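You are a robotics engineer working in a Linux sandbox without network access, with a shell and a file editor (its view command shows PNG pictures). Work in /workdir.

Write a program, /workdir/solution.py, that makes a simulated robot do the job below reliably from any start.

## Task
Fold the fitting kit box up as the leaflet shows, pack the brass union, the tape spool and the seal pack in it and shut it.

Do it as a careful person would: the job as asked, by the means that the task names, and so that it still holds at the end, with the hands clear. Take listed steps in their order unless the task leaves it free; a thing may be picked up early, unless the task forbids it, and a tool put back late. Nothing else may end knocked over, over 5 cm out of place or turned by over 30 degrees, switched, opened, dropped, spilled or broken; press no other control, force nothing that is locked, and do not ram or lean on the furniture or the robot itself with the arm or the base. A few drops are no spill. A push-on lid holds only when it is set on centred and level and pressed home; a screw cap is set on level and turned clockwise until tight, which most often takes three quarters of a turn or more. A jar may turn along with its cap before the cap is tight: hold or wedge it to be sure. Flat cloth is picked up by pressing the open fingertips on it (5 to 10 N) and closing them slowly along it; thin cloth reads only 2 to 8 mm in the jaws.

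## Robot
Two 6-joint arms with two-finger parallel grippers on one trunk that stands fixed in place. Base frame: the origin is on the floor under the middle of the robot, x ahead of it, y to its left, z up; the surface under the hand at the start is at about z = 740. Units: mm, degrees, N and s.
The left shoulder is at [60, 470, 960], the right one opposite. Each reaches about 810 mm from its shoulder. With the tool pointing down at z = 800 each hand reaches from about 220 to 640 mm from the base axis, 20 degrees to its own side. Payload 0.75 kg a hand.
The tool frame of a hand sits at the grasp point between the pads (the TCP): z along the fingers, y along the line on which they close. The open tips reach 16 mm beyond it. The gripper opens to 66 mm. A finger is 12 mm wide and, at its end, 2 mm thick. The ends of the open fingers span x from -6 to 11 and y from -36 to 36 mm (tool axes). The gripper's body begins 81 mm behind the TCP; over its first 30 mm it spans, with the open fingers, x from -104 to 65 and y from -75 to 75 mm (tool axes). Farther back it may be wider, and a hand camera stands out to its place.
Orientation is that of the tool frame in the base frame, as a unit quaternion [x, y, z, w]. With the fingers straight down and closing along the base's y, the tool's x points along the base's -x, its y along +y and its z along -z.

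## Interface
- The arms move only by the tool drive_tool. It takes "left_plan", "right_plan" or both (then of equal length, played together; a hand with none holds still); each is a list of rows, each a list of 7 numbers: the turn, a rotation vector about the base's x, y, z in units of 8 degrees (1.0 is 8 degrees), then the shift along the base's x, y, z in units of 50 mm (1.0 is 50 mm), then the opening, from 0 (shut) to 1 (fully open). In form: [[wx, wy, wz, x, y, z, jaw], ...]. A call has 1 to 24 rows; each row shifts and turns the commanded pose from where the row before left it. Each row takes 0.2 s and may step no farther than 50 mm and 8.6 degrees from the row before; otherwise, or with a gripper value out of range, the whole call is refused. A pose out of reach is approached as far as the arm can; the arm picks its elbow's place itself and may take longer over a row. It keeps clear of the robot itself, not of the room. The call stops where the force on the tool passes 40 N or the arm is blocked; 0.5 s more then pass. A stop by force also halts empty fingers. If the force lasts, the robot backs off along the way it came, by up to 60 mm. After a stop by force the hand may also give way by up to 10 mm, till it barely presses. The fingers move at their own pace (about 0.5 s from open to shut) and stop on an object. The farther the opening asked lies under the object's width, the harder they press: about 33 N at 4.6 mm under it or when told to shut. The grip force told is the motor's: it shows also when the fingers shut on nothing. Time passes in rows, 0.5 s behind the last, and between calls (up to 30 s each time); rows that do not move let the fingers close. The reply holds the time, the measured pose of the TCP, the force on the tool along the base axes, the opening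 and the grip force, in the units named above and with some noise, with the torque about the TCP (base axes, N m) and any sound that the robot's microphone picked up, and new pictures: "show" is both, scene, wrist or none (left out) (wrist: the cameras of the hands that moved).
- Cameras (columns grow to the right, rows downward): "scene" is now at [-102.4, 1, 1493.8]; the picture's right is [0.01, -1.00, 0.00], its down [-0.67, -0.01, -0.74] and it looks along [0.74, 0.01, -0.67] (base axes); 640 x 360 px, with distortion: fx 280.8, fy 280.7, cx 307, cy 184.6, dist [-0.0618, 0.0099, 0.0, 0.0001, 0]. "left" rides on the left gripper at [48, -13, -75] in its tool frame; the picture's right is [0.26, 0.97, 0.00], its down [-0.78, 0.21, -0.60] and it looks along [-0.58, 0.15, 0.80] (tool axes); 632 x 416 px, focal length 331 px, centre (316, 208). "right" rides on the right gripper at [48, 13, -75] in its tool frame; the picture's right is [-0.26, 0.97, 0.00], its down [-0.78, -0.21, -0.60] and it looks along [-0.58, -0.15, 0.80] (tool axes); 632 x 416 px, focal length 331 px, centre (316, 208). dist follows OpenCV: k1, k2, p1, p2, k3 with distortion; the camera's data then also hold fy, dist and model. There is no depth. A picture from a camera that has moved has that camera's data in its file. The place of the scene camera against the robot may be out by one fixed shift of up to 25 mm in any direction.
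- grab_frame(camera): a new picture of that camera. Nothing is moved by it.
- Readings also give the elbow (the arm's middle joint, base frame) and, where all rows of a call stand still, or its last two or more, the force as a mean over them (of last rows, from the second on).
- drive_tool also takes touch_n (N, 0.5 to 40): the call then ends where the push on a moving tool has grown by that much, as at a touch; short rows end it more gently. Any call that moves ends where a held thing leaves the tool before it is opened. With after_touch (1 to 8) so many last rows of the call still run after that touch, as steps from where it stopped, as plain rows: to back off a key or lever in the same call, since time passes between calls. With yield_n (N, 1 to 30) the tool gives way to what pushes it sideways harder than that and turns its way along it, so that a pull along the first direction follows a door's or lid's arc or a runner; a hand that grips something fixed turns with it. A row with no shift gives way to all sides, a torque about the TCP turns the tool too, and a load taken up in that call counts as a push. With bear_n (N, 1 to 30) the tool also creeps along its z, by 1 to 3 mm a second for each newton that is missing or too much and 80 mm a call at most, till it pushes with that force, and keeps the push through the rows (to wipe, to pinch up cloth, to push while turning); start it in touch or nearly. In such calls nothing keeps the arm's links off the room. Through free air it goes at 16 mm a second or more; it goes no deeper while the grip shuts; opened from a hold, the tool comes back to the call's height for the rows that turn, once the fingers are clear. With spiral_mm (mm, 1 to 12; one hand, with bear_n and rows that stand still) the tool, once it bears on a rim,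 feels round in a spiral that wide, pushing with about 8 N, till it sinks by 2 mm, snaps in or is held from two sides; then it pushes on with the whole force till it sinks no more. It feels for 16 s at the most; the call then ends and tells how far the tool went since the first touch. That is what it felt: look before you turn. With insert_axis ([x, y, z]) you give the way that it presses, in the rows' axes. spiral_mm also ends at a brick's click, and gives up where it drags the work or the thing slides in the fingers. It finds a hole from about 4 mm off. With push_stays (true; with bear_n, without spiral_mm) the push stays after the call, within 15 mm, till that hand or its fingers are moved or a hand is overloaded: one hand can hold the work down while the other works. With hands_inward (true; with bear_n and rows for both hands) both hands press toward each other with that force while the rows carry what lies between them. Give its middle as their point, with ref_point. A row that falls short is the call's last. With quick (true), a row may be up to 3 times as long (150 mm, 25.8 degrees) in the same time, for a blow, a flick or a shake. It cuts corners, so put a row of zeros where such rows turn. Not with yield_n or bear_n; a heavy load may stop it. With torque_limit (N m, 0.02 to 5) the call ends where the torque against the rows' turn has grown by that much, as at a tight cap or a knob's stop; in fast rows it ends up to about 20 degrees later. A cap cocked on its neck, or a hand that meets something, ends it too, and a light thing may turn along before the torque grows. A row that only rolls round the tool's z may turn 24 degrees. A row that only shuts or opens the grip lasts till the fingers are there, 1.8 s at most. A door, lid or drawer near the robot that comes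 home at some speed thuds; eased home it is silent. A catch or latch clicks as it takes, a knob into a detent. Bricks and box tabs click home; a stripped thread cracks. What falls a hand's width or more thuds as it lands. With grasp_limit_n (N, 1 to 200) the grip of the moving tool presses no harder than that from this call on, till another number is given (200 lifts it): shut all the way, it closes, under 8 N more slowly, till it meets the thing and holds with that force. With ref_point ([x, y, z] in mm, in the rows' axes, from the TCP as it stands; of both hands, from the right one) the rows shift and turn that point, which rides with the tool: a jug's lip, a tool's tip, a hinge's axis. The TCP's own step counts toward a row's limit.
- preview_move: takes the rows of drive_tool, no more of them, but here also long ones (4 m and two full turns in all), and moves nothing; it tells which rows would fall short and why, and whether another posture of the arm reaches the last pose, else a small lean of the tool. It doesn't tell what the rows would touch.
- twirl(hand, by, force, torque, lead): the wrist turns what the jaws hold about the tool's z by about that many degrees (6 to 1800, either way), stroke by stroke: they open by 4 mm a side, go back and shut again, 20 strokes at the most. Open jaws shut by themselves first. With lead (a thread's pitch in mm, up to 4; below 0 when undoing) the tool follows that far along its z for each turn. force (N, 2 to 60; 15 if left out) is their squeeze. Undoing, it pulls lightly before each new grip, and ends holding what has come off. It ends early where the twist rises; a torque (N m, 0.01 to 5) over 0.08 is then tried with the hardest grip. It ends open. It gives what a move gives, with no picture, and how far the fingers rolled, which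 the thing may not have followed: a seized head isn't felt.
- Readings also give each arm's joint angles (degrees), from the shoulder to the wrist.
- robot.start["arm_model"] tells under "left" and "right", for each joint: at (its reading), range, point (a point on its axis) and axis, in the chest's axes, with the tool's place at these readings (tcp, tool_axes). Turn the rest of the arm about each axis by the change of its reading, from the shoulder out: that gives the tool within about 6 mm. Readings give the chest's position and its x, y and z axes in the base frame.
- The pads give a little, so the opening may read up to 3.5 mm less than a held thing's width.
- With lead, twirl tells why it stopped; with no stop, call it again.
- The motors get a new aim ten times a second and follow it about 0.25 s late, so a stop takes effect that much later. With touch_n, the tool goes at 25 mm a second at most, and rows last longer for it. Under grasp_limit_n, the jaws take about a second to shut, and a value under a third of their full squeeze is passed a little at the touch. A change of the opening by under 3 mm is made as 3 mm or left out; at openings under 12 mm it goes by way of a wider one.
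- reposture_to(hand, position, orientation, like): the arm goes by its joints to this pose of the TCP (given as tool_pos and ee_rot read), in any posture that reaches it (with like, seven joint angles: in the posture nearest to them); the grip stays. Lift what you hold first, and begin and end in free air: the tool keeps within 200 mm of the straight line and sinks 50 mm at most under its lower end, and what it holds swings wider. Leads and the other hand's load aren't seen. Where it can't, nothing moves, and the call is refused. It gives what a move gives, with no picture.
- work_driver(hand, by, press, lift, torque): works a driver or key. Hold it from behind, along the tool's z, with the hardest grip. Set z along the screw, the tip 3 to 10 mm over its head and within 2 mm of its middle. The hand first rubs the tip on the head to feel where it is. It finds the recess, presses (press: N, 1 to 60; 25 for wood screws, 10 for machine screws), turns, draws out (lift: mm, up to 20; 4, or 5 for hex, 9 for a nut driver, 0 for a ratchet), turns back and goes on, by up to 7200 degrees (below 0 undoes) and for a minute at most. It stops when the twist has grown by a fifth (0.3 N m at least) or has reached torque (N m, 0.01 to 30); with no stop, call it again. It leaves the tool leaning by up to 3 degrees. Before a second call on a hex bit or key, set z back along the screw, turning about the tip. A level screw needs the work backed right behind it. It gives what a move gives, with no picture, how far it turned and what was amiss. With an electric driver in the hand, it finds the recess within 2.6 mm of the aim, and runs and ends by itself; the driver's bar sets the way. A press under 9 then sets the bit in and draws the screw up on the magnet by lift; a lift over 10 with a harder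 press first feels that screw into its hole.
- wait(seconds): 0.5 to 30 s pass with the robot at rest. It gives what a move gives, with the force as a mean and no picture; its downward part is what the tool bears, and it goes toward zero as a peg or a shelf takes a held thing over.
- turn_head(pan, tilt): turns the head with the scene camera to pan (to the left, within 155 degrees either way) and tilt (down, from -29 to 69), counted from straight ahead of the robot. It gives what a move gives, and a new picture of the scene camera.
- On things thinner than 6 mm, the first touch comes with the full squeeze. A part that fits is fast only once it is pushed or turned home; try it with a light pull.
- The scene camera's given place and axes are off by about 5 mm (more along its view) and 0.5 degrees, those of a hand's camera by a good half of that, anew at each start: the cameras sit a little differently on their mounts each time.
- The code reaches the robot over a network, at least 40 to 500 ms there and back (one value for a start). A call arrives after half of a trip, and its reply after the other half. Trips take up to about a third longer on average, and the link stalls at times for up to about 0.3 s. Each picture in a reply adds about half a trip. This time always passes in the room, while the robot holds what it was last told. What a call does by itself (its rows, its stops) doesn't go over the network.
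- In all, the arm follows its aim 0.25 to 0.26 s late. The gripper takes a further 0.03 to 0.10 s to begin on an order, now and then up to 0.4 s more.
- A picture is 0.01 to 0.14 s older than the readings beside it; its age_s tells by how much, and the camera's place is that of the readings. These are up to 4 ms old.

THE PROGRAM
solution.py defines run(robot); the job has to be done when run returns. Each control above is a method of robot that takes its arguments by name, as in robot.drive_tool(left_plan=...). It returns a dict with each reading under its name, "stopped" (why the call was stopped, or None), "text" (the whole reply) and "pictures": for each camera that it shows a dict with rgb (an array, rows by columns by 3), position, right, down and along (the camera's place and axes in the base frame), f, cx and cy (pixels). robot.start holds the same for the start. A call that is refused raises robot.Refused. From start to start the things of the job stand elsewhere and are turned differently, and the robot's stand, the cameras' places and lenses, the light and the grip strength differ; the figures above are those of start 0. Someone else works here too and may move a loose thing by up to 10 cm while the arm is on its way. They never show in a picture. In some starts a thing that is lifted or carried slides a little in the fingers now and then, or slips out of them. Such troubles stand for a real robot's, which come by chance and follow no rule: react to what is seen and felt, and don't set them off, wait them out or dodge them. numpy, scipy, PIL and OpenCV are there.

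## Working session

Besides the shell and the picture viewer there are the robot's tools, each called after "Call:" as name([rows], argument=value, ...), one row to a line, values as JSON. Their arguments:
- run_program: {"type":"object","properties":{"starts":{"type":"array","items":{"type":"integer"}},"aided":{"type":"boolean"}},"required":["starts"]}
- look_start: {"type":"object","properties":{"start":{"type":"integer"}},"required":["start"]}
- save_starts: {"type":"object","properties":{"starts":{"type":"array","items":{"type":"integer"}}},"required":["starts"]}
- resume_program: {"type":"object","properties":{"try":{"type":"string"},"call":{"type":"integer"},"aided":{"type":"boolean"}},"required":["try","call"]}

Start 0 reads:
time_s: 0.0
left_tool_pos: [339.6, 299.3, 991.4]
left_ee_rot: [0.001, 1.0, 0.005, -0.009]
left_wrist_force: [0.7, 0.2, -0.1]
left_wrist_torque: [0.02, 0.02, -0.02]
left_grip_width: 65.9
left_grip_force: 0.1
left_joint angles: [31.4, -3.7, 0.0, 107.6, 0.0, 77.2, 31.2]
left_elbow: [94.0, 449.1, 1263.0]
right_tool_pos: [285.8, -31.7, 1047.0]
right_ee_rot: [-0.004, 1.0, -0.01, -0.005]
right_wrist_force: [0.0, -0.4, 0.3]
right_wrist_torque: [-0.01, 0.02, 0.01]
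right_grip_width: 65.9
right_grip_force: 0.0
right_joint angles: [62.7, 30.5, 0.0, 48.2, 0.1, 102.6, 62.3]
right_elbow: [153.1, -289.1, 1188.0]
chest position: [0.1, -0.0, 960.0]
chest axes: [[1.0, -0.0002, 0.0], [0.0002, 1.0, 0.0], [0.0, 0.0, 1.0]]
head pan, tilt: [0.5, 42.3]
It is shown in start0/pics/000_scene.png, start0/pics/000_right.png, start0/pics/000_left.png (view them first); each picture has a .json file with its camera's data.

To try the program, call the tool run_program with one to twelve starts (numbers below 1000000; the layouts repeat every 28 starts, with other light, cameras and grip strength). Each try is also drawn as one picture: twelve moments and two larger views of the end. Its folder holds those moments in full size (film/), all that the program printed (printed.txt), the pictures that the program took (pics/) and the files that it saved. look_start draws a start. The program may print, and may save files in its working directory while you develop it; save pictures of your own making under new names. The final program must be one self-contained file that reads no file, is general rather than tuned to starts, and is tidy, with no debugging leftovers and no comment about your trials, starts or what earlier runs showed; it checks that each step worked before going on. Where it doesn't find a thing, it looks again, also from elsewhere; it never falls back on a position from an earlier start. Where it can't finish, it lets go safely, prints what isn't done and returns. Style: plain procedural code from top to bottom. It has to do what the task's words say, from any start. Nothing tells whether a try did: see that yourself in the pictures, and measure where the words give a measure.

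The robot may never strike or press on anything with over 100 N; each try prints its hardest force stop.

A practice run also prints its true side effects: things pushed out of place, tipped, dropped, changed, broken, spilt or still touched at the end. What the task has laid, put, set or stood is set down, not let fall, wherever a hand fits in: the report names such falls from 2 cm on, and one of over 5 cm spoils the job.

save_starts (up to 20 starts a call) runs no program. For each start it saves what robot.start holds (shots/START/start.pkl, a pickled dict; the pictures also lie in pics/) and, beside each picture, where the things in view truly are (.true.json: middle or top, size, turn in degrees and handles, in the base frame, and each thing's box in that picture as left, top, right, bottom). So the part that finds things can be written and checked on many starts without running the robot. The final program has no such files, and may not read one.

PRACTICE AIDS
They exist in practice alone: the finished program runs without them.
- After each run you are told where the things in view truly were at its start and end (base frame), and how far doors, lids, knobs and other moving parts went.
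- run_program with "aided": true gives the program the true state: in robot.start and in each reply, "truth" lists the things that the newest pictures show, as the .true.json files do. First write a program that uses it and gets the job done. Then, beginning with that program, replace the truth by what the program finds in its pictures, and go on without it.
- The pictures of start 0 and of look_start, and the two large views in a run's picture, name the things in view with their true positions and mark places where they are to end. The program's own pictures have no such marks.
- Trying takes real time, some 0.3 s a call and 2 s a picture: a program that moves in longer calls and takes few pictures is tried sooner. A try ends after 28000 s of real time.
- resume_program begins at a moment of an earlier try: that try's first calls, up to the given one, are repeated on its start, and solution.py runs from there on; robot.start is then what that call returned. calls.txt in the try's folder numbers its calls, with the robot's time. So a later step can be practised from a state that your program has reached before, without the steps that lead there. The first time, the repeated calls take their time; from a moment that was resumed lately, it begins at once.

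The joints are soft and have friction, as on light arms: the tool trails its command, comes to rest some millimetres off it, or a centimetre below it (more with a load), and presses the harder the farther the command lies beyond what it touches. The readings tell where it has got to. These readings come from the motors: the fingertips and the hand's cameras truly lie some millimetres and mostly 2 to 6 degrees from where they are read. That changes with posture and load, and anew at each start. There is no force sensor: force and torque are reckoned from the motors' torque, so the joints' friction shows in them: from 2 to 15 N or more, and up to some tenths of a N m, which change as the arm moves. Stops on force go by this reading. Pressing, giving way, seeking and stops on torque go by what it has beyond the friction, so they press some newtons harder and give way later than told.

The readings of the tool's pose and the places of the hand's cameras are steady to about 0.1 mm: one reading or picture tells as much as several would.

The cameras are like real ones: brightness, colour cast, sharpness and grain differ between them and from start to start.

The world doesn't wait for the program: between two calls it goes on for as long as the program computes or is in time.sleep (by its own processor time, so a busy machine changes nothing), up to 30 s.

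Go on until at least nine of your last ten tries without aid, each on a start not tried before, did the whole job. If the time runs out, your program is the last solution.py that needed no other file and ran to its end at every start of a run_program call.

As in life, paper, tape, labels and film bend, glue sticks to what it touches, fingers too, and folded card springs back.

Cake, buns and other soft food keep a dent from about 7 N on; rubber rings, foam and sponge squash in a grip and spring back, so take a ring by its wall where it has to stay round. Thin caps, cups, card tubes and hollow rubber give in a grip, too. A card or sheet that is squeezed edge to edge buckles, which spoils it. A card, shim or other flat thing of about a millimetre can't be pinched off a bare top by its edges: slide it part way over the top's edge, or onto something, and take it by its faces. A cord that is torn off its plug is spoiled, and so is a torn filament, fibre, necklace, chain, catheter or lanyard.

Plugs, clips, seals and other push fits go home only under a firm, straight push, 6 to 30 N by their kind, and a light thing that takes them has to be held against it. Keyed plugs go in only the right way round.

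```bash
cd /workdir; ls -laR . | head -50; for f in start0/pics/*.json; do echo $f; cat $f; echo; done; nproc; free -g; python3 -V
```

```text
.:
total 16
drwxr-xr-x  4 agent agent 4096 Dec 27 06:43 .
drwxr-xr-x 22 root  root  4096 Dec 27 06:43 ..
drwxr-xr-x  2 agent agent 4096 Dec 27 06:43 pics
drwxr-xr-x  3 agent agent 4096 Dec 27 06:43 start0

./pics:
total 8
drwxr-xr-x 2 agent agent 4096 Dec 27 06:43 .
drwxr-xr-x 4 agent agent 4096 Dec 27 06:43 ..

./start0:
total 12
drwxr-xr-x 3 agent agent 4096 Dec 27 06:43 .
drwxr-xr-x 4 agent agent 4096 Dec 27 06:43 ..
drwxr-xr-x 2 agent agent 4096 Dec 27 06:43 pics

./start0/pics:
total 1028
drwxr-xr-x 2 agent agent   4096 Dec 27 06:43 .
drwxr-xr-x 3 agent agent   4096 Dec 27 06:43 ..
-rw-r--r-- 1 agent agent    195 Jan  1  1970 000_left.json
-rw-r--r-- 1 agent agent 300562 Jan  1  1970 000_left.png
-rw-r--r-- 1 agent agent    196 Jan  1  1970 000_right.json
-rw-r--r-- 1 agent agent 384484 Jan  1  1970 000_right.png
-rw-r--r-- 1 agent agent    267 Jan  1  1970 000_scene.json
-rw-r--r-- 1 agent agent 341406 Jan  1  1970 000_scene.png
start0/pics/000_left.json
{"position": [292.0, 286.3, 1066.4], "right": [-0.2549, 0.9669, 0.0146], "down": [0.787, 0.1986, 0.5841], "along": [0.5617, 0.1603, -0.8115], "f": 331.4, "cx": 316.0, "cy": 208.0, "age_s": 0.114}
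start0/pics/000_right.json
{"position": [238.3, -17.2, 1121.7], "right": [0.2475, 0.9686, -0.0227], "down": [0.7854, -0.1869, 0.5902], "along": [0.5674, -0.164, -0.807], "f": 331.4, "cx": 316.0, "cy": 208.0, "age_s": 0.089}
start0/pics/000_scene.json
{"position": [-102.4, 1.0, 1493.8], "right": [0.0092, -1.0, 0.0], "down": [-0.6724, -0.0062, -0.7402], "along": [0.7402, 0.0068, -0.6724], "f": 280.8, "cx": 307.0, "cy": 184.6, "fy": 280.7, "dist": [-0.0618, 0.0099, 0.0, 0.0001, 0], "model": "radial", "age_s": 0.092}
2
               total        used        free      shared  buff/cache   available
Mem:               3           0           3           0           0           3
Swap:              0           0           0
Python 3.13.15
```

View /workdir/start0/pics/000_scene.png

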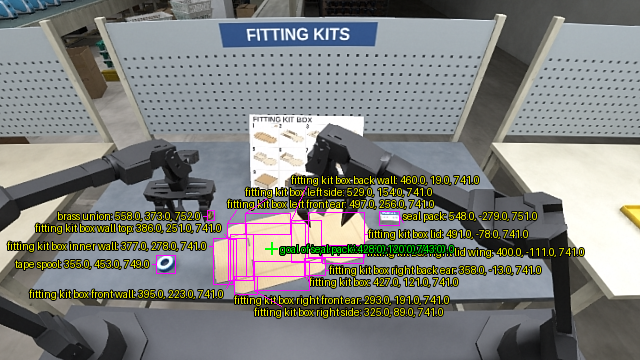

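View /workdir/start0/pics/000_left.png

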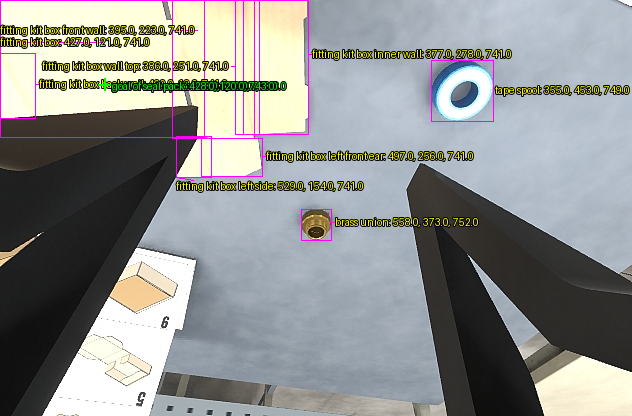

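View /workdir/start0/pics/000_right.png

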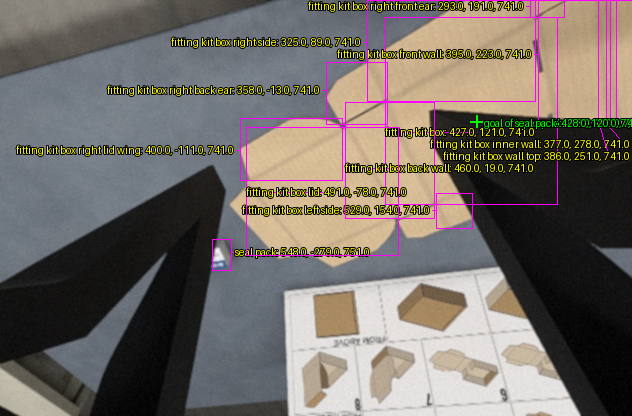

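Call:
save_starts(starts=[0,1,2,3,4,5,6,7,8,9,10,11,12,13,14,15,16,17,18,19])

```text
shots/0: start.pkl, pics/000_scene.true.json, pics/000_right.true.json, pics/000_left.true.json
shots/1: start.pkl, pics/000_scene.true.json, pics/000_right.true.json, pics/000_left.true.json
shots/2: start.pkl, pics/000_scene.true.json, pics/000_right.true.json, pics/000_left.true.json
shots/3: start.pkl, pics/000_scene.true.json, pics/000_right.true.json, pics/000_left.true.json
shots/4: start.pkl, pics/000_scene.true.json, pics/000_right.true.json, pics/000_left.true.json
shots/5: start.pkl, pics/000_scene.true.json, pics/000_right.true.json, pics/000_left.true.json
shots/6: start.pkl, pics/000_scene.true.json, pics/000_right.true.json, pics/000_left.true.json
shots/7: start.pkl, pics/000_scene.true.json, pics/000_right.true.json, pics/000_left.true.json
shots/8: start.pkl, pics/000_scene.true.json, pics/000_right.true.json, pics/000_left.true.json
shots/9: start.pkl, pics/000_scene.true.json, pics/000_right.true.json, pics/000_left.true.json
shots/10: start.pkl, pics/000_scene.true.json, pics/000_right.true.json, pics/000_left.true.json
shots/11: start.pkl, pics/000_scene.true.json, pics/000_right.true.json, pics/000_left.true.json
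shots/12: start.pkl, pics/000_scene.true.json, pics/000_right.true.json, pics/000_left.true.json
shots/13: start.pkl, pics/000_scene.true.json, pics/000_right.true.json, pics/000_left.true.json
shots/14: start.pkl, pics/000_scene.true.json, pics/000_right.true.json, pics/000_left.true.json
shots/15: start.pkl, pics/000_scene.true.json, pics/000_right.true.json, pics/000_left.true.json
shots/16: start.pkl, pics/000_scene.true.json, pics/000_right.true.json, pics/000_left.true.json
shots/17: start.pkl, pics/000_scene.true.json, pics/000_right.true.json, pics/000_left.true.json
shots/18: start.pkl, pics/000_scene.true.json, pics/000_right.true.json, pics/000_left.true.json
shots/19: start.pkl, pics/000_scene.true.json, pics/000_right.true.json, pics/000_left.true.json
```

Call:
save_starts(starts=[20,21,22,23,24,25,26,27])

```text
shots/20: start.pkl, pics/000_scene.true.json, pics/000_right.true.json, pics/000_left.true.json
shots/21: start.pkl, pics/000_scene.true.json, pics/000_right.true.json, pics/000_left.true.json
shots/22: start.pkl, pics/000_scene.true.json, pics/000_right.true.json, pics/000_left.true.json
shots/23: start.pkl, pics/000_scene.true.json, pics/000_right.true.json, pics/000_left.true.json
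shots/24: start.pkl, pics/000_scene.true.json, pics/000_right.true.json, pics/000_left.true.json
shots/25: start.pkl, pics/000_scene.true.json, pics/000_right.true.json, pics/000_left.true.json
shots/26: start.pkl, pics/000_scene.true.json, pics/000_right.true.json, pics/000_left.true.json
shots/27: start.pkl, pics/000_scene.true.json, pics/000_right.true.json, pics/000_left.true.json
```

```bash
cd /workdir; ls -R shots/0; cat shots/0/pics/000_scene.true.json; echo; python3 -c "
import pickle
s=pickle.load(open('shots/0/start.pkl','rb'))
for k,v in s.items():
    if k=='pictures':
        for c,p in v.items(): print(c,{a:(b if a!='rgb' else b.shape) for a,b in p.items()})
    else: print(k,repr(v))
"; pip list 2>/dev/null
```

```text
shots/0:
pics
start.pkl

shots/0/pics:
000_left.json
000_left.png
000_left.true.json
000_right.json
000_right.png
000_right.true.json
000_scene.json
000_scene.png
000_scene.true.json
{"time_s": 0.0, "things": [{"name": "fitting kit box", "centre": [427.0, 121.0, 741.0], "size": [163.0, 163.0, 3.0], "yaw": -162.0, "tilt": 0, "foot_top_z": [740.0, 743.0], "box": [246, 223, 305, 276]}, {"name": "brass union", "centre": [558.0, 373.0, 752.0], "size": [38.0, 38.0, 25.0], "yaw": -15.0, "tilt": 0, "foot_top_z": [740.0, 765.0], "box": [207, 210, 214, 220]}, {"name": "fitting kit box inside", "top": [428.0, 120.0, 743.0], "size": [136.0, 126.0], "yaw": -162.0}, {"name": "tape spool", "centre": [355.0, 453.0, 749.0], "size": [52.0, 52.0, 18.0], "yaw": 117.0, "tilt": 0, "foot_top_z": [740.0, 758.0], "box": [156, 255, 175, 273]}, {"name": "seal pack", "centre": [548.0, -279.0, 751.0], "size": [62.0, 42.0, 22.0], "yaw": -93.0, "tilt": 0, "foot_top_z": [740.0, 762.0], "box": [379, 211, 399, 225]}, {"name": "fitting kit box inner wall", "centre": [377.0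, 278.0, 741.0], "handles": [[372.0, 294.0, 741.0]], "moves": "turns", "axis": [0.95, 0.3, 0.0], "pivot": [385.0, 254.0, 741.0], "now": -0.0, "shut_open": [90.0, 0.0], "box": [213, 238, 233, 284]}, {"name": "fitting kit box wall top", "centre": [386.0, 251.0, 741.0], "moves": "turns", "axis": [0.95, 0.3, 0.0], "pivot": [387.0, 248.0, 741.0], "now": -0.0, "shut_open": [90.0, 0.0], "box": [228, 239, 236, 280]}, {"name": "fitting kit box front wall", "centre": [395.0, 223.0, 741.0], "moves": "turns", "axis": [0.95, 0.3, 0.0], "pivot": [402.0, 199.0, 741.0], "now": -0.0, "shut_open": [90.0, 0.0], "box": [230, 234, 253, 280]}, {"name": "fitting kit box right front ear", "centre": [293.0, 191.0, 741.0], "handles": [[290.0, 214.0, 741.0]], "moves": "turns", "axis": [0.95, 0.3, 0.0], "pivot": [301.0, 163.0, 741.0], "now": -0.0, "shut_open": [90.0, 0.0], "box": [234, 276, 257, 294]}, {"name": "fitting kit box left front ear", "centre": [497.0, 256.0, 741.0], "handles": [[480.0, 275.0, 741.0]], "moves": "turns", "axis": [0.95, 0.3, 0.0], "pivot": [506.0, 228.0, 741.0], "now": -0.0, "shut_open": [90.0, 0.0], "box": [227, 223, 246, 238]}, {"name": "fitting kit box right back ear", "centre": [358.0, -13.0, 741.0], "handles": [[368.0, -33.0, 741.0]], "moves": "turns", "axis": [-0.95, -0.3, 0.0], "pivot": [348.0, 14.0, 741.0], "now": 0.0, "shut_open": [90.0, 0.0], "box": [304, 258, 325, 275]}, {"name": "fitting kit box right side", "centre": [325.0, 89.0, 741.0], "moves": "turns", "axis": [-0.3, 0.95, 0.0], "pivot": [350.0, 97.0, 741.0], "now": -0.0, "shut_open": [90.0, 0.0], "box": [254, 261, 309, 290]}, {"name": "fitting kit box right lid wing", "centre": [400.0, -111.0, 741.0], "handles": [[389.0, -127.0, 741.0]], "moves": "turns", "axis": [-0.3, 0.95, 0.0], "pivot": [417.0, -102.0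, 741.0], "now": 0.0, "shut_open": [90.0, 0.0], "box": [322, 245, 363, 263]}, {"name": "fitting kit box left side", "centre": [529.0, 154.0, 741.0], "moves": "turns", "axis": [0.3, -0.95, 0.0], "pivot": [505.0, 146.0, 741.0], "now": -0.0, "shut_open": [90.0, 0.0], "box": [245, 213, 290, 234]}, {"name": "fitting kit box back wall", "centre": [460.0, 19.0, 741.0], "moves": "turns", "axis": [-0.95, -0.3, 0.0], "pivot": [452.0, 43.0, 741.0], "now": -0.0, "shut_open": [90.0, 0.0], "box": [291, 220, 321, 262]}, {"name": "fitting kit box lid", "centre": [491.0, -78.0, 741.0], "moves": "turns", "axis": [-0.95, -0.3, 0.0], "pivot": [467.0, -5.0, 741.0], "now": 0.0, "shut_open": [90.0, 0.0], "box": [308, 212, 364, 257]}]}
stopped None
text 'time_s: 0.0\nleft_tool_pos: [339.6, 299.3, 991.4]\nleft_ee_rot: [0.001, 1.0, 0.005, -0.009]\nleft_wrist_force: [0.7, 0.2, -0.1]\nleft_wrist_torque: [0.02, 0.02, -0.02]\nleft_grip_width: 65.9\nleft_grip_force: 0.1\nleft_joint angles: [31.4, -3.7, 0.0, 107.6, 0.0, 77.2, 31.2]\nleft_elbow: [94.0, 449.1, 1263.0]\nright_tool_pos: [285.8, -31.7, 1047.0]\nright_ee_rot: [-0.004, 1.0, -0.01, -0.005]\nright_wrist_force: [0.0, -0.4, 0.3]\nright_wrist_torque: [-0.01, 0.02, 0.01]\nright_grip_width: 65.9\nright_grip_force: 0.0\nright_joint angles: [62.7, 30.5, 0.0, 48.2, 0.1, 102.6, 62.3]\nright_elbow: [153.1, -289.1, 1188.0]\nchest position: [0.1, -0.0, 960.0]\nchest axes: [[1.0, -0.0002, 0.0], [0.0002, 1.0, 0.0], [0.0, 0.0, 1.0]]\nhead pan, tilt: [0.5, 42.3]'
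time_s 0.0
left_tool_pos [339.6, 299.3, 991.4]
left_ee_rot [0.001, 1.0, 0.005, -0.009]
left_wrist_force [0.7, 0.2, -0.1]
left_wrist_torque [0.02, 0.02, -0.02]
left_grip_width 65.9
left_grip_force 0.1
left_joint angles [31.4, -3.7, 0.0, 107.6, 0.0, 77.2, 31.2]
left_elbow [94.0, 449.1, 1263.0]
right_tool_pos [285.8, -31.7, 1047.0]
right_ee_rot [-0.004, 1.0, -0.01, -0.005]
right_wrist_force [0.0, -0.4, 0.3]
right_wrist_torque [-0.01, 0.02, 0.01]
right_grip_width 65.9
right_grip_force 0.0
right_joint angles [62.7, 30.5, 0.0, 48.2, 0.1, 102.6, 62.3]
right_elbow [153.1, -289.1, 1188.0]
chest position [0.1, -0.0, 960.0]
chest axes [[1.0, -0.0002, 0.0], [0.0002, 1.0, 0.0], [0.0, 0.0, 1.0]]
head pan, tilt [0.5, 42.3]
scene {'position': array([-1.0240e+02,  1.0000e+00,  1.4938e+03]), 'right': array([ 0.0092, -1.    ,  0.    ]), 'down': array([-0.6724, -0.0062, -0.7402]), 'along': array([ 0.7402,  0.0068, -0.6724]), 'f': 280.8, 'cx': 307.0, 'cy': 184.6, 'fy': 280.7, 'dist': array([-0.0618,  0.0099,  0.    ,  0.0001,  0.    ]), 'model': 'radial', 'age_s': 0.092, 'rgb': (360, 640, 3)}
right {'position': array([ 238.3,  -17.2, 1121.7]), 'right': array([ 0.2475,  0.9686, -0.0227]), 'down': array([ 0.7854, -0.1869,  0.5902]), 'along': array([ 0.5674, -0.164 , -0.807 ]), 'f': 331.4, 'cx': 316.0, 'cy': 208.0, 'age_s': 0.089, 'rgb': (416, 632, 3)}
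left {'position': array([ 292. ,  286.3, 1066.4]), 'right': array([-0.2549,  0.9669,  0.0146]), 'down': array([0.787 , 0.1986, 0.5841]), 'along': array([ 0.5617,  0.1603, -0.8115]), 'f': 331.4, 'cx': 316.0, 'cy': 208.0, 'age_s': 0.114, 'rgb': (416, 632, 3)}
arm_model {'left': {'at': [31.39, -3.66, 0.0, 107.56, 0.02, 77.25, 31.21], 'range': [[-175.0, 175.0], [-104.0, 70.0], [0.0, 0.0], [2.0, 178.0], [-175.0, 175.0], [-105.0, 126.0], [-175.0, 175.0]], 'point': [[60.0, 470.0, -48.0], [60.0, 470.0, 0.0], [60.0, 470.0, 0.0], [94.4, 449.0, 303.2], [260.1, 347.9, 255.1], [343.0, 297.3, 231.1], [341.1, 298.4, 126.4]], 'axis': [[0.0, 0.0, -1.0], [0.5209, 0.8536, 0.0], [0.0, 0.0, 0.0], [0.5209, 0.8536, 0.0], [-0.8286, 0.5057, 0.2403], [0.5208, 0.8537, -0.0004], [0.0174, -0.0101, 0.9998]], 'slides': [False, False, False, False, False, False, False], 'tcp': [339.6, 299.3, 31.4], 'tool_axes': [[-0.9999, 0.0023, 0.0166], [0.0024, 0.9999, 0.0101], [-0.0166, 0.0101, -0.9998]]}, 'right': {'at': [62.7, 30.53, 0.0, 48.22, 0.08, 102.58, 62.27], 'range': [[-175.0, 175.0], [-104.0, 70.0], [0.0, 0.0], [2.0, 178.0], [-175.0, 175.0], [-105.0, 126.0], [-175.0, 175.0]], 'point': [[60.0, -470.0, -48.1], [60.0, -470.0, 0.0], [60.0, -470.0, 0.0], [153.4, -289.0, 228.2], [243.4, -114.7, 267.2], [288.3, -27.5, 286.7], [287.1, -29.6, 182.0]], 'axis': [[0.0, 0.0, 1.0], [-0.8887, 0.4586, 0.0], [0.0, 0.0, 0.0], [-0.8887, 0.4586, 0.0], [0.4498, 0.8716, 0.1951], [-0.8888, 0.4583, 0.0014], [-0.0118, -0.0199, -0.9997]], 'slides': [False, False, False, False, False, False, False], 'tcp': [286.0, -31.5, 87.0], 'tool_axes': [[-0.9999, -0.007, 0.0111], [-0.0073, 0.9998, -0.0198], [-0.011, -0.0199, -0.9997]]}}
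```

```bash
cd /workdir; python3 -c "
import numpy, scipy, cv2, PIL; print(numpy.__version__, scipy.__version__, cv2.__version__, PIL.__version__)
try:
    import matplotlib; print('mpl', matplotlib.__version__)
except Exception as e: print(e)
try:
    import mujoco; print('mj')
except Exception as e: print(e)
"
mkdir -p tmp; python3 -c "
import pickle, json, numpy as np, cv2
ims=[]
for i in range(28):
    s=pickle.load(open(f'shots/{i}/start.pkl','rb'))
    t=json.load(open(f'shots/{i}/pics/000_scene.true.json'))
    d={x['name']:x for x in t['things']}
    print(i, *[ (n[:5], d[n]['centre'], d[n]['size'], d[n]['yaw']) if n in d else None for n in ['fitting kit box','brass union','tape spool','seal pack']], d.get('fitting kit box inside',{}).get('size'), s['left_tool_pos'], s['right_tool_pos'])
    im=s['pictures']['scene']['rgb'][:,:,::-1].copy()
    cv2.putText(im,str(i),(5,30),0,1,(0,0,255),2)
    ims.append(im)
for k in range(0,28,9):
    g=ims[k:k+9]
    while len(g)<9: g.append(np.zeros_like(ims[0]))
    cv2.imwrite(f'tmp/scenes{k}.png',np.vstack([np.hstack(g[j:j+3]) for j in range(0,9,3)]))
"
```

```text
2.3.5 1.16.1 4.12.0 12.3.0
No module named 'matplotlib'
mj
0 ('fitti', [427.0, 121.0, 741.0], [163.0, 163.0, 3.0], -162.0) ('brass', [558.0, 373.0, 752.0], [38.0, 38.0, 25.0], -15.0) ('tape ', [355.0, 453.0, 749.0], [52.0, 52.0, 18.0], 117.0) ('seal ', [548.0, -279.0, 751.0], [62.0, 42.0, 22.0], -93.0) [136.0, 126.0] [339.6, 299.3, 991.4] [285.8, -31.7, 1047.0]
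1 ('fitti', [390.0, 172.0, 741.0], [163.0, 163.0, 3.0], -168.0) ('brass', [458.0, 434.0, 752.0], [38.0, 38.0, 25.0], 34.0) ('tape ', [288.0, 491.0, 749.0], [52.0, 52.0, 18.0], 81.0) ('seal ', [378.0, -278.0, 751.0], [62.0, 42.0, 22.0], 87.0) [136.0, 126.0] [353.2, 413.4, 1043.8] [284.5, 30.3, 941.0]
2 ('fitti', [462.0, 145.0, 741.0], [163.0, 163.0, 3.0], 177.0) ('brass', [397.0, 356.0, 752.0], [38.0, 38.0, 25.0], 130.0) ('tape ', [334.0, 432.0, 749.0], [52.0, 52.0, 18.0], -8.0) ('seal ', [406.0, -334.0, 751.0], [62.0, 42.0, 22.0], 31.0) [136.0, 126.0] [358.9, 341.0, 1049.6] [286.7, -22.9, 1015.1]
3 ('fitti', [397.0, 87.0, 741.0], [163.0, 163.0, 3.0], 158.0) ('brass', [585.0, 289.0, 752.0], [38.0, 38.0, 25.0], -131.0) ('tape ', [526.0, 367.0, 749.0], [52.0, 52.0, 18.0], 108.0) ('seal ', [453.0, -349.0, 751.0], [62.0, 42.0, 22.0], -64.0) [136.0, 126.0] [416.4, 264.2, 1031.5] [279.5, -71.6, 1068.6]
4 ('fitti', [398.0, 68.0, 741.0], [163.0, 163.0, 3.0], -176.0) ('brass', [304.0, 326.0, 752.0], [38.0, 38.0, 25.0], -125.0) ('tape ', [521.0, 303.0, 749.0], [52.0, 52.0, 18.0], -133.0) ('seal ', [315.0, -339.0, 751.0], [62.0, 42.0, 22.0], 154.0) [136.0, 126.0] [392.4, 328.1, 989.9] [279.0, -73.1, 1036.7]
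5 ('fitti', [487.0, 70.0, 741.0], [163.0, 163.0, 3.0], 150.0) ('brass', [534.0, 309.0, 752.0], [38.0, 38.0, 25.0], 15.0) ('tape ', [367.0, 380.0, 749.0], [52.0, 52.0, 18.0], 166.0) ('seal ', [542.0, -339.0, 751.0], [62.0, 42.0, 22.0], 37.0) [136.0, 126.0] [366.4, 200.7, 997.8] [344.8, -69.7, 982.5]
6 ('fitti', [352.0, 32.0, 741.0], [163.0, 163.0, 3.0], -25.0) ('brass', [537.0, 477.0, 752.0], [38.0, 38.0, 25.0], -135.0) ('tape ', [256.0, 415.0, 749.0], [52.0, 52.0, 18.0], 82.0) ('seal ', [468.0, -232.0, 751.0], [62.0, 42.0, 22.0], 146.0) [136.0, 126.0] [326.8, 369.7, 1064.5] [286.0, 11.5, 970.6]
7 ('fitti', [367.0, 135.0, 741.0], [163.0, 163.0, 3.0], -174.0) ('brass', [359.0, 409.0, 752.0], [38.0, 38.0, 25.0], -1.0) ('tape ', [556.0, 307.0, 749.0], [52.0, 52.0, 18.0], -176.0) ('seal ', [288.0, -223.0, 751.0], [62.0, 42.0, 22.0], -32.0) [136.0, 126.0] [339.7, 286.6, 1049.9] [287.2, -3.8, 1005.2]
8 ('fitti', [484.0, 187.0, 741.0], [163.0, 163.0, 3.0], -172.0) ('brass', [583.0, 369.0, 752.0], [38.0, 38.0, 25.0], -75.0) ('tape ', [448.0, 462.0, 749.0], [52.0, 52.0, 18.0], 77.0) ('seal ', [502.0, -245.0, 751.0], [62.0, 42.0, 22.0], 122.0) [136.0, 126.0] [320.6, 380.0, 1046.8] [349.6, -30.3, 972.0]
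9 ('fitti', [426.0, 31.0, 741.0], [163.0, 163.0, 3.0], -162.0) ('brass', [550.0, 282.0, 752.0], [38.0, 38.0, 25.0], -83.0) ('tape ', [458.0, 366.0, 749.0], [52.0, 52.0, 18.0], 126.0) ('seal ', [653.0, -314.0, 751.0], [62.0, 42.0, 22.0], 31.0) [136.0, 126.0] [354.5, 222.9, 1071.0] [277.7, -77.7, 1039.7]
10 ('fitti', [474.0, 144.0, 741.0], [163.0, 163.0, 3.0], 179.0) ('brass', [611.0, 360.0, 752.0], [38.0, 38.0, 25.0], 4.0) ('tape ', [436.0, 420.0, 749.0], [52.0, 52.0, 18.0], -39.0) ('seal ', [439.0, -268.0, 751.0], [62.0, 42.0, 22.0], -70.0) [136.0, 126.0] [345.6, 296.0, 1058.5] [285.4, -38.3, 1065.5]
11 ('fitti', [400.0, -36.0, 741.0], [163.0, 163.0, 3.0], -26.0) ('brass', [524.0, 330.0, 752.0], [38.0, 38.0, 25.0], 76.0) ('tape ', [330.0, 307.0, 749.0], [52.0, 52.0, 18.0], -154.0) ('seal ', [425.0, -298.0, 751.0], [62.0, 42.0, 22.0], 44.0) [136.0, 126.0] [431.1, 284.4, 1012.8] [335.0, -107.4, 995.3]
12 ('fitti', [436.0, 48.0, 741.0], [163.0, 163.0, 3.0], -167.0) ('brass', [517.0, 301.0, 752.0], [38.0, 38.0, 25.0], 56.0) ('tape ', [355.0, 296.0, 749.0], [52.0, 52.0, 18.0], -123.0) ('seal ', [507.0, -359.0, 751.0], [62.0, 42.0, 22.0], 49.0) [136.0, 126.0] [367.2, 200.1, 1041.0] [395.5, -129.8, 967.9]
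13 ('fitti', [434.0, 18.0, 741.0], [163.0, 163.0, 3.0], -168.0) ('brass', [547.0, 306.0, 752.0], [38.0, 38.0, 25.0], -64.0) ('tape ', [466.0, 386.0, 749.0], [52.0, 52.0, 18.0], 74.0) ('seal ', [347.0, -353.0, 751.0], [62.0, 42.0, 22.0], 55.0) [136.0, 126.0] [308.8, 173.6, 1056.1] [330.5, -123.9, 1049.0]
14 ('fitti', [450.0, -3.0, 741.0], [163.0, 163.0, 3.0], 157.0) ('brass', [643.0, 214.0, 752.0], [38.0, 38.0, 25.0], -119.0) ('tape ', [505.0, 273.0, 749.0], [52.0, 52.0, 18.0], -129.0) ('seal ', [468.0, -439.0, 751.0], [62.0, 42.0, 22.0], -145.0) [136.0, 126.0] [325.2, 139.8, 1012.1] [332.3, -116.7, 980.2]
15 ('fitti', [401.0, 95.0, 741.0], [163.0, 163.0, 3.0], 160.0) ('brass', [613.0, 299.0, 752.0], [38.0, 38.0, 25.0], 163.0) ('tape ', [445.0, 389.0, 749.0], [52.0, 52.0, 18.0], -78.0) ('seal ', [396.0, -283.0, 751.0], [62.0, 42.0, 22.0], 156.0) [136.0, 126.0] [351.7, 225.3, 1072.0] [343.6, -73.0, 967.9]
16 ('fitti', [375.0, 116.0, 741.0], [163.0, 163.0, 3.0], 159.0) ('brass', [532.0, 298.0, 752.0], [38.0, 38.0, 25.0], 163.0) ('tape ', [363.0, 408.0, 749.0], [52.0, 52.0, 18.0], 139.0) ('seal ', [397.0, -334.0, 751.0], [62.0, 42.0, 22.0], 42.0) [136.0, 126.0] [366.3, 255.7, 997.5] [349.1, -40.8, 1011.9]
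17 ('fitti', [456.0, 99.0, 741.0], [163.0, 163.0, 3.0], 162.0) ('brass', [516.0, 366.0, 752.0], [38.0, 38.0, 25.0], 125.0) ('tape ', [434.0, 344.0, 749.0], [52.0, 52.0, 18.0], 10.0) ('seal ', [463.0, -337.0, 751.0], [62.0, 42.0, 22.0], -33.0) [136.0, 126.0] [444.5, 392.5, 1059.8] [342.0, -83.4, 993.1]
18 ('fitti', [443.0, 64.0, 741.0], [163.0, 163.0, 3.0], -170.0) ('brass', [438.0, 319.0, 752.0], [38.0, 38.0, 25.0], -173.0) ('tape ', [319.0, 321.0, 749.0], [52.0, 52.0, 18.0], -153.0) ('seal ', [566.0, -357.0, 751.0], [62.0, 42.0, 22.0], 109.0) [136.0, 126.0] [389.2, 249.8, 980.7] [338.1, -98.3, 970.6]
19 ('fitti', [449.0, 83.0, 741.0], [163.0, 163.0, 3.0], 140.0) ('brass', [592.0, 338.0, 752.0], [38.0, 38.0, 25.0], 87.0) ('tape ', [417.0, 389.0, 749.0], [52.0, 52.0, 18.0], 86.0) ('seal ', [442.0, -318.0, 751.0], [62.0, 42.0, 22.0], -7.0) [136.0, 126.0] [486.2, 333.6, 969.7] [286.3, -34.6, 1064.7]
20 ('fitti', [478.0, 57.0, 741.0], [163.0, 163.0, 3.0], -178.0) ('brass', [471.0, 266.0, 752.0], [38.0, 38.0, 25.0], -139.0) ('tape ', [542.0, 311.0, 749.0], [52.0, 52.0, 18.0], 1.0) ('seal ', [643.0, -386.0, 751.0], [62.0, 42.0, 22.0], -108.0) [136.0, 126.0] [342.7, 240.1, 1074.6] [279.3, -72.8, 1072.9]
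21 ('fitti', [444.0, 56.0, 741.0], [163.0, 163.0, 3.0], 157.0) ('brass', [635.0, 219.0, 752.0], [38.0, 38.0, 25.0], -76.0) ('tape ', [350.0, 292.0, 749.0], [52.0, 52.0, 18.0], 131.0) ('seal ', [510.0, -378.0, 751.0], [62.0, 42.0, 22.0], 88.0) [136.0, 126.0] [319.8, 151.0, 1055.4] [280.8, -63.0, 943.9]
22 ('fitti', [421.0, 74.0, 741.0], [163.0, 163.0, 3.0], 168.0) ('brass', [582.0, 278.0, 752.0], [38.0, 38.0, 25.0], -5.0) ('tape ', [474.0, 316.0, 749.0], [52.0, 52.0, 18.0], -50.0) ('seal ', [325.0, -431.0, 751.0], [62.0, 42.0, 22.0], -75.0) [136.0, 126.0] [363.3, 205.5, 979.6] [278.1, -76.9, 1060.7]
23 ('fitti', [440.0, 42.0, 741.0], [163.0, 163.0, 3.0], -156.0) ('brass', [359.0, 323.0, 752.0], [38.0, 38.0, 25.0], -166.0) ('tape ', [517.0, 305.0, 749.0], [52.0, 52.0, 18.0], -76.0) ('seal ', [341.0, -443.0, 751.0], [62.0, 42.0, 22.0], 48.0) [136.0, 126.0] [352.8, 224.4, 1030.4] [276.4, -82.5, 1045.6]
24 ('fitti', [395.0, 72.0, 741.0], [163.0, 163.0, 3.0], -175.0) ('brass', [505.0, 430.0, 752.0], [38.0, 38.0, 25.0], 146.0) ('tape ', [321.0, 335.0, 749.0], [52.0, 52.0, 18.0], -91.0) ('seal ', [501.0, -303.0, 751.0], [62.0, 42.0, 22.0], -62.0) [136.0, 126.0] [396.6, 373.0, 969.1] [282.1, -60.0, 1072.0]
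25 ('fitti', [485.0, 13.0, 741.0], [163.0, 163.0, 3.0], 168.0) ('brass', [369.0, 277.0, 752.0], [38.0, 38.0, 25.0], -63.0) ('tape ', [674.0, 222.0, 749.0], [52.0, 52.0, 18.0], -153.0) ('seal ', [389.0, -405.0, 751.0], [62.0, 42.0, 22.0], 72.0) [136.0, 126.0] [269.6, 105.5, 1058.0] [332.5, -116.0, 997.9]
26 ('fitti', [436.0, 149.0, 741.0], [163.0, 163.0, 3.0], -177.0) ('brass', [541.0, 429.0, 752.0], [38.0, 38.0, 25.0], -99.0) ('tape ', [402.0, 417.0, 749.0], [52.0, 52.0, 18.0], 62.0) ('seal ', [376.0, -369.0, 751.0], [62.0, 42.0, 22.0], 155.0) [136.0, 126.0] [331.3, 294.9, 1032.0] [286.1, -29.7, 1012.7]
27 ('fitti', [436.0, 106.0, 741.0], [163.0, 163.0, 3.0], -165.0) ('brass', [448.0, 377.0, 752.0], [38.0, 38.0, 25.0], -83.0) ('tape ', [586.0, 318.0, 749.0], [52.0, 52.0, 18.0], 7.0) ('seal ', [526.0, -326.0, 751.0], [62.0, 42.0, 22.0], 179.0) [136.0, 126.0] [391.4, 335.6, 1031.5] [279.5, -71.2, 1050.7]
```

View /workdir/tmp/scenes0.png

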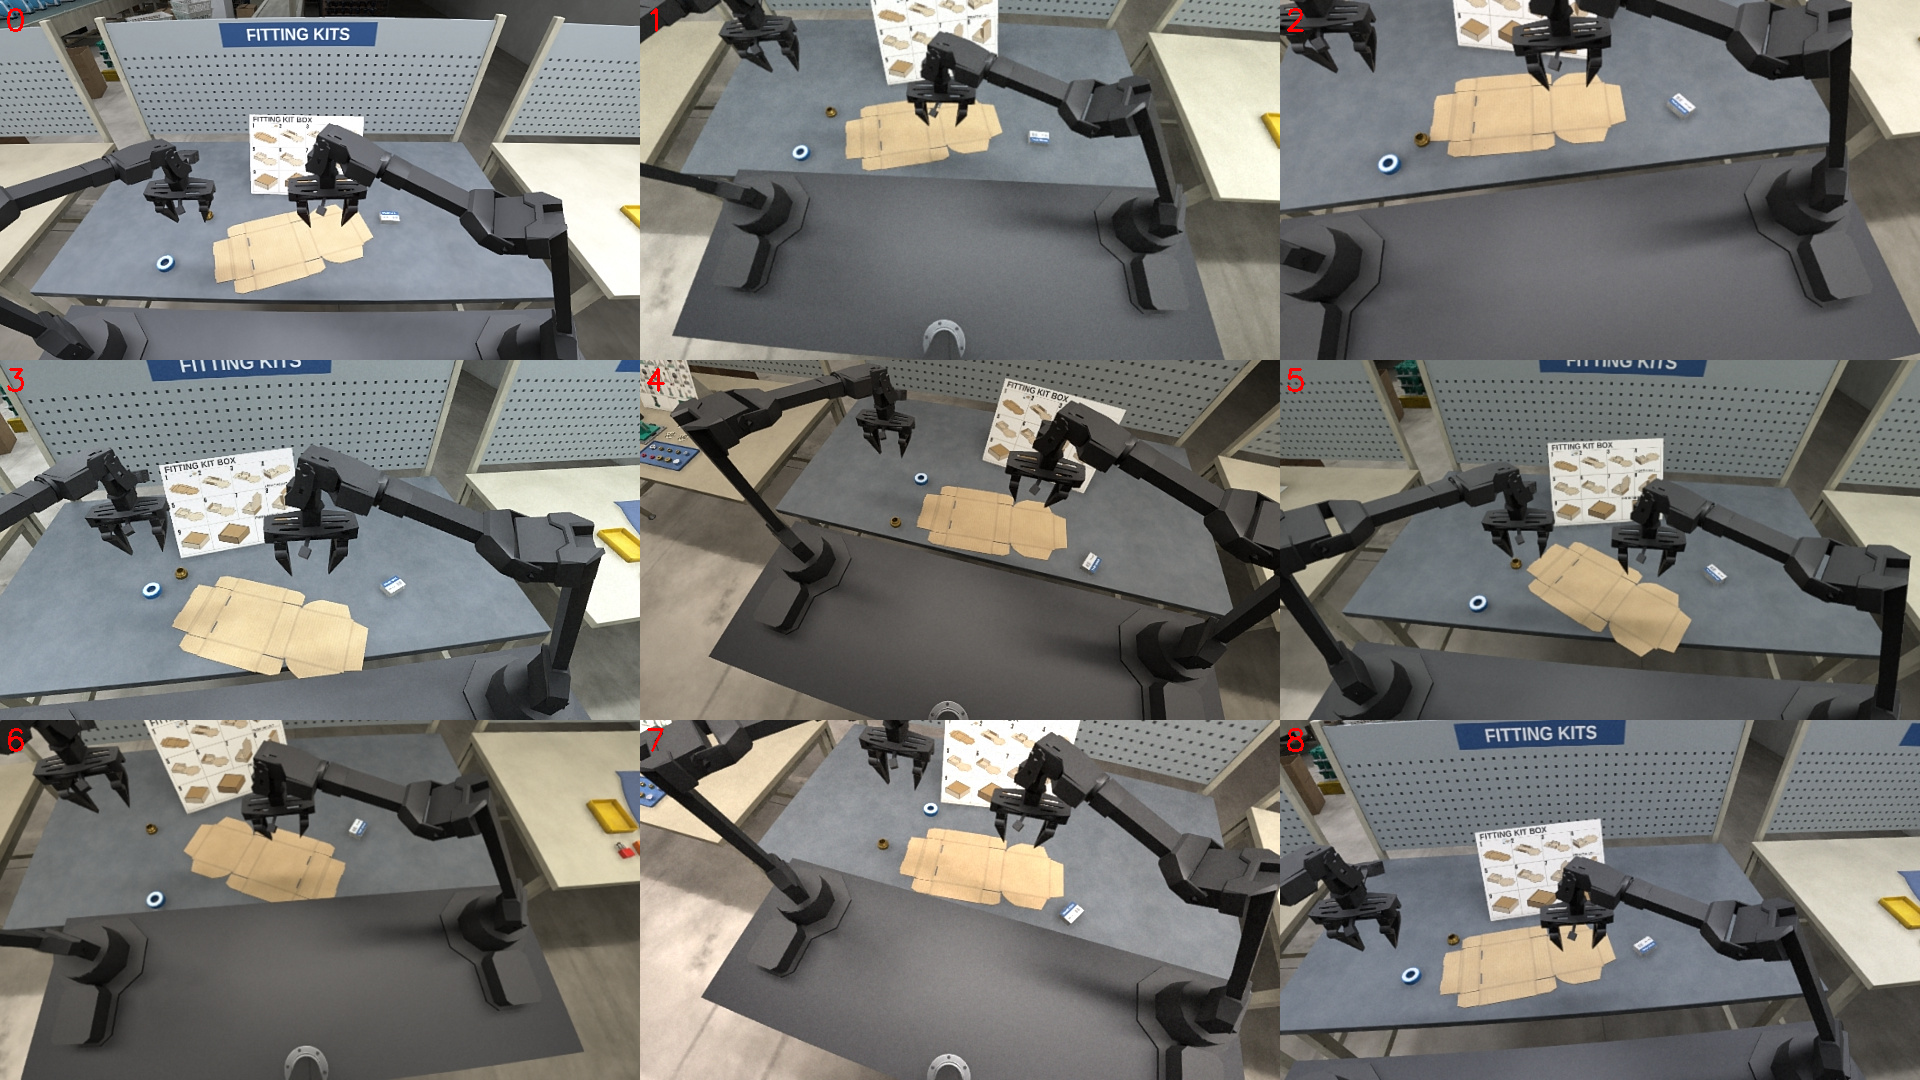

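View /workdir/tmp/scenes9.png

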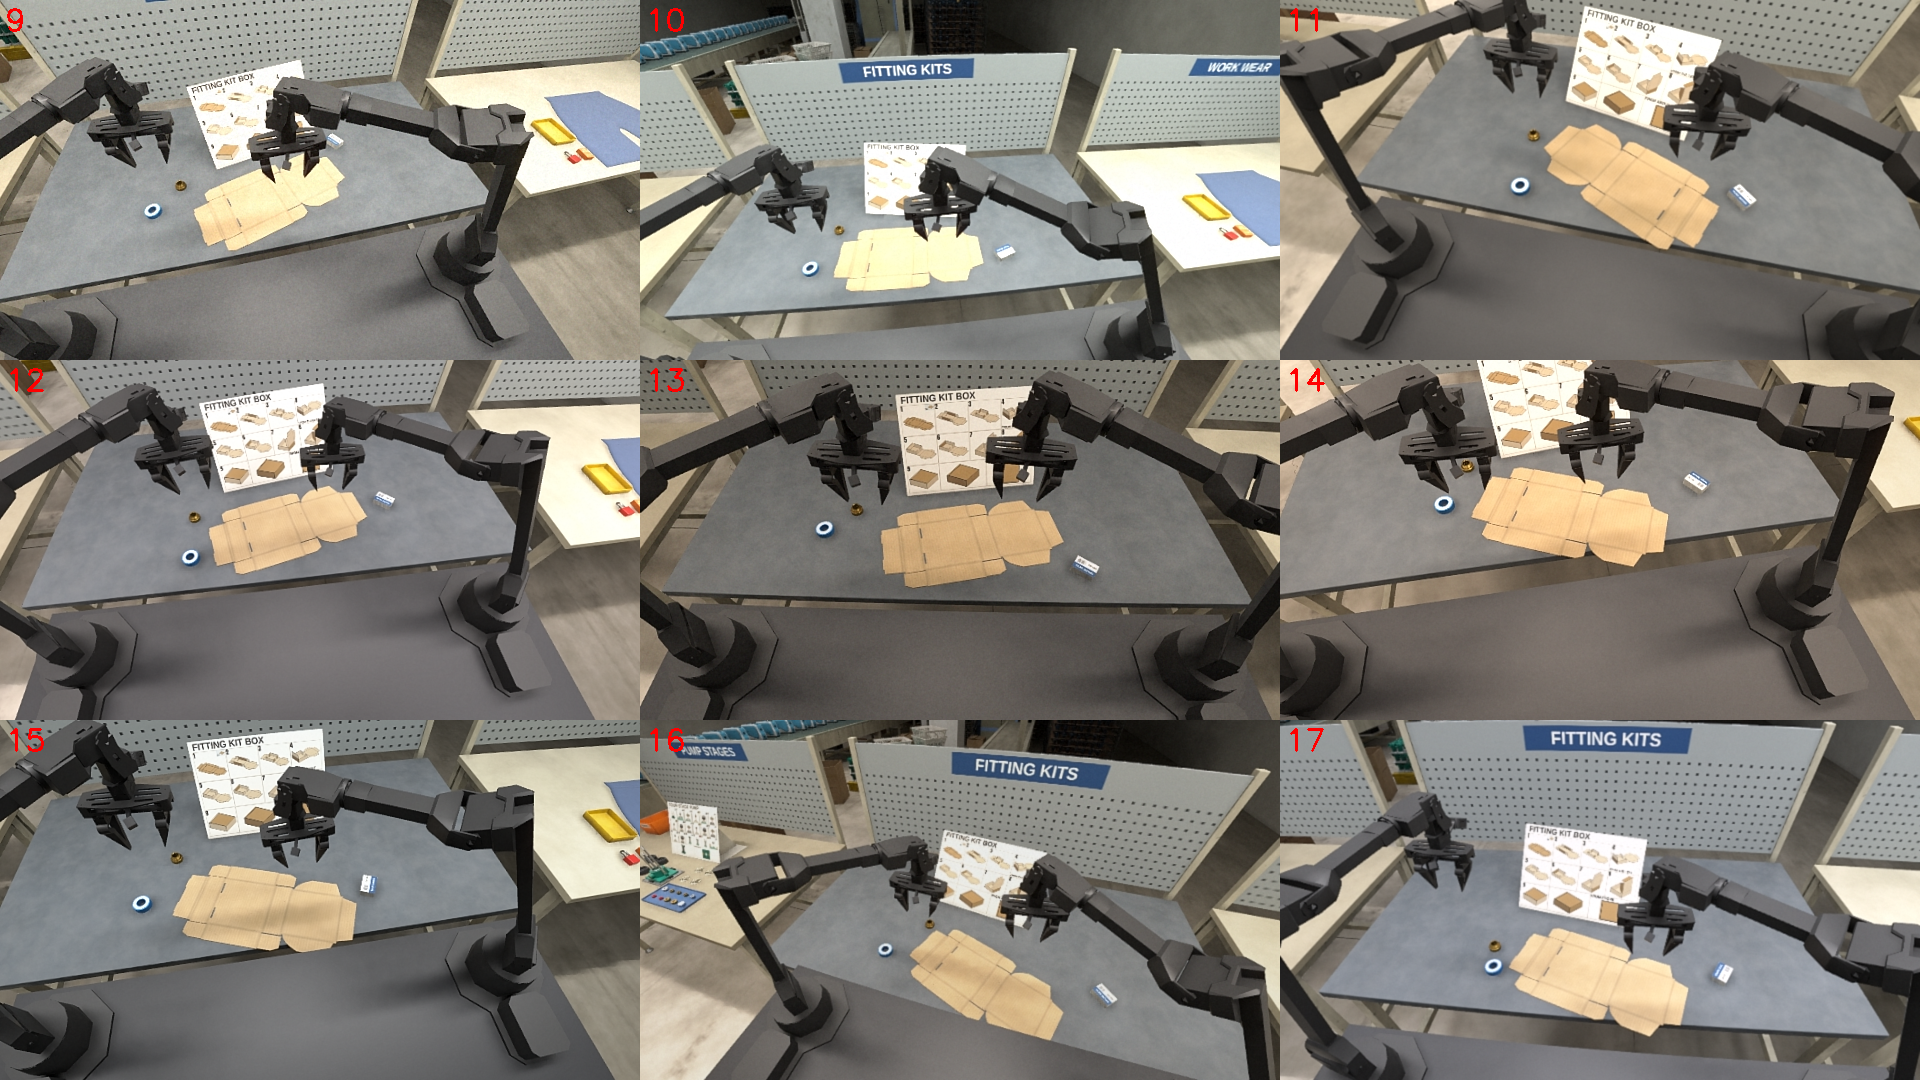

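```bash
cd /workdir; python3 -c "
import json,glob
names={}
for f in sorted(glob.glob('shots/*/pics/*.true.json')):
    t=json.load(open(f))
    for x in t['things']:
        names.setdefault(x['name'],[]).append((f,x))
for n,v in names.items():
    print(n,len(v))
t=json.load(open('shots/10/pics/000_scene.true.json'))
for x in t['things']: print(x)
"
```

```text
fitting kit box 84
brass union 84
fitting kit box inside 84
tape spool 84
seal pack 84
fitting kit box inner wall 69
fitting kit box wall top 75
fitting kit box front wall 78
fitting kit box right front ear 81
fitting kit box left front ear 54
fitting kit box right back ear 78
fitting kit box right side 84
fitting kit box right lid wing 78
fitting kit box left side 33
fitting kit box back wall 84
fitting kit box lid 81
fitting kit box lid flap 60
fitting kit box left back ear 30
fitting kit box left lid wing 39
{'name': 'fitting kit box', 'centre': [474.0, 144.0, 741.0], 'size': [163.0, 163.0, 3.0], 'yaw': 179.0, 'tilt': 0, 'foot_top_z': [740.0, 743.0], 'box': [225, 237, 274, 278]}
{'name': 'brass union', 'centre': [611.0, 360.0, 752.0], 'size': [38.0, 38.0, 25.0], 'yaw': 4.0, 'tilt': 0, 'foot_top_z': [740.0, 765.0], 'box': [194, 225, 204, 236]}
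{'name': 'fitting kit box inside', 'top': [474.0, 142.0, 743.0], 'size': [136.0, 126.0], 'yaw': 179.0}
{'name': 'tape spool', 'centre': [436.0, 420.0, 749.0], 'size': [52.0, 52.0, 18.0], 'yaw': -39.0, 'tilt': 0, 'foot_top_z': [740.0, 758.0], 'box': [162, 261, 179, 277]}
{'name': 'seal pack', 'centre': [439.0, -268.0, 751.0], 'size': [62.0, 42.0, 22.0], 'yaw': -70.0, 'tilt': 0, 'foot_top_z': [740.0, 762.0], 'box': [354, 244, 376, 262]}
{'name': 'fitting kit box right front ear', 'centre': [369.0, 253.0, 741.0], 'handles': [[373.0, 276.0, 741.0]], 'moves': 'turns', 'axis': [1.0, -0.02, 0.0], 'pivot': [368.0, 224.0, 741.0], 'now': -0.0, 'shut_open': [90.0, 0.0], 'box': [206, 278, 226, 291]}
{'name': 'fitting kit box right lid wing', 'centre': [374.0, -67.0, 741.0], 'handles': [[358.0, -79.0, 741.0]], 'moves': 'turns', 'axis': [0.02, 1.0, 0.0], 'pivot': [394.0, -64.0, 741.0], 'now': 0.0, 'shut_open': [90.0, 0.0], 'box': [290, 269, 330, 282]}
{'name': 'fitting kit box right back ear', 'centre': [365.0, 39.0, 741.0], 'handles': [[369.0, 17.0, 741.0]], 'moves': 'turns', 'axis': [-1.0, 0.02, 0.0], 'pivot': [365.0, 67.0, 741.0], 'now': 0.0, 'shut_open': [90.0, 0.0], 'box': [271, 273, 290, 288]}
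{'name': 'fitting kit box wall top', 'centre': [476.0, 280.0, 741.0], 'moves': 'turns', 'axis': [1.0, -0.02, 0.0], 'pivot': [476.0, 276.0, 741.0], 'now': -0.0, 'shut_open': [90.0, 0.0], 'box': [207, 241, 219, 278]}
{'name': 'fitting kit box inner wall', 'centre': [477.0, 308.0, 741.0], 'handles': [[477.0, 325.0, 741.0]], 'moves': 'turns', 'axis': [1.0, -0.02, 0.0], 'pivot': [476.0, 283.0, 741.0], 'now': -0.0, 'shut_open': [90.0, 0.0], 'box': [194, 241, 217, 278]}
{'name': 'fitting kit box front wall', 'centre': [476.0, 251.0, 741.0], 'moves': 'turns', 'axis': [1.0, -0.02, 0.0], 'pivot': [475.0, 225.0, 741.0], 'now': -0.0, 'shut_open': [90.0, 0.0], 'box': [209, 239, 233, 279]}
{'name': 'fitting kit box right side', 'centre': [367.0, 146.0, 741.0], 'moves': 'turns', 'axis': [0.02, 1.0, 0.0], 'pivot': [393.0, 145.0, 741.0], 'now': -0.0, 'shut_open': [90.0, 0.0], 'box': [223, 274, 272, 292]}
{'name': 'fitting kit box lid', 'centre': [471.0, -65.0, 741.0], 'moves': 'turns', 'axis': [-1.0, 0.02, 0.0], 'pivot': [472.0, 11.0, 741.0], 'now': 0.0, 'shut_open': [90.0, 0.0], 'box': [287, 234, 333, 272]}
{'name': 'fitting kit box back wall', 'centre': [472.0, 36.0, 741.0], 'moves': 'turns', 'axis': [-1.0, 0.02, 0.0], 'pivot': [473.0, 62.0, 741.0], 'now': -0.0, 'shut_open': [90.0, 0.0], 'box': [273, 237, 289, 274]}
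{'name': 'fitting kit box lid flap', 'centre': [469.0, -163.0, 741.0], 'handles': [[469.0, -177.0, 741.0]], 'moves': 'turns', 'axis': [-1.0, 0.02, 0.0], 'pivot': [469.0, -142.0, 741.0], 'now': 0.0, 'shut_open': [90.0, 0.0], 'box': [326, 235, 344, 268]}
{'name': 'fitting kit box left front ear', 'centre': [583.0, 249.0, 741.0], 'handles': [[573.0, 272.0, 741.0]], 'moves': 'turns', 'axis': [1.0, -0.02, 0.0], 'pivot': [583.0, 220.0, 741.0], 'now': -0.0, 'shut_open': [90.0, 0.0], 'box': [218, 230, 234, 240]}
```

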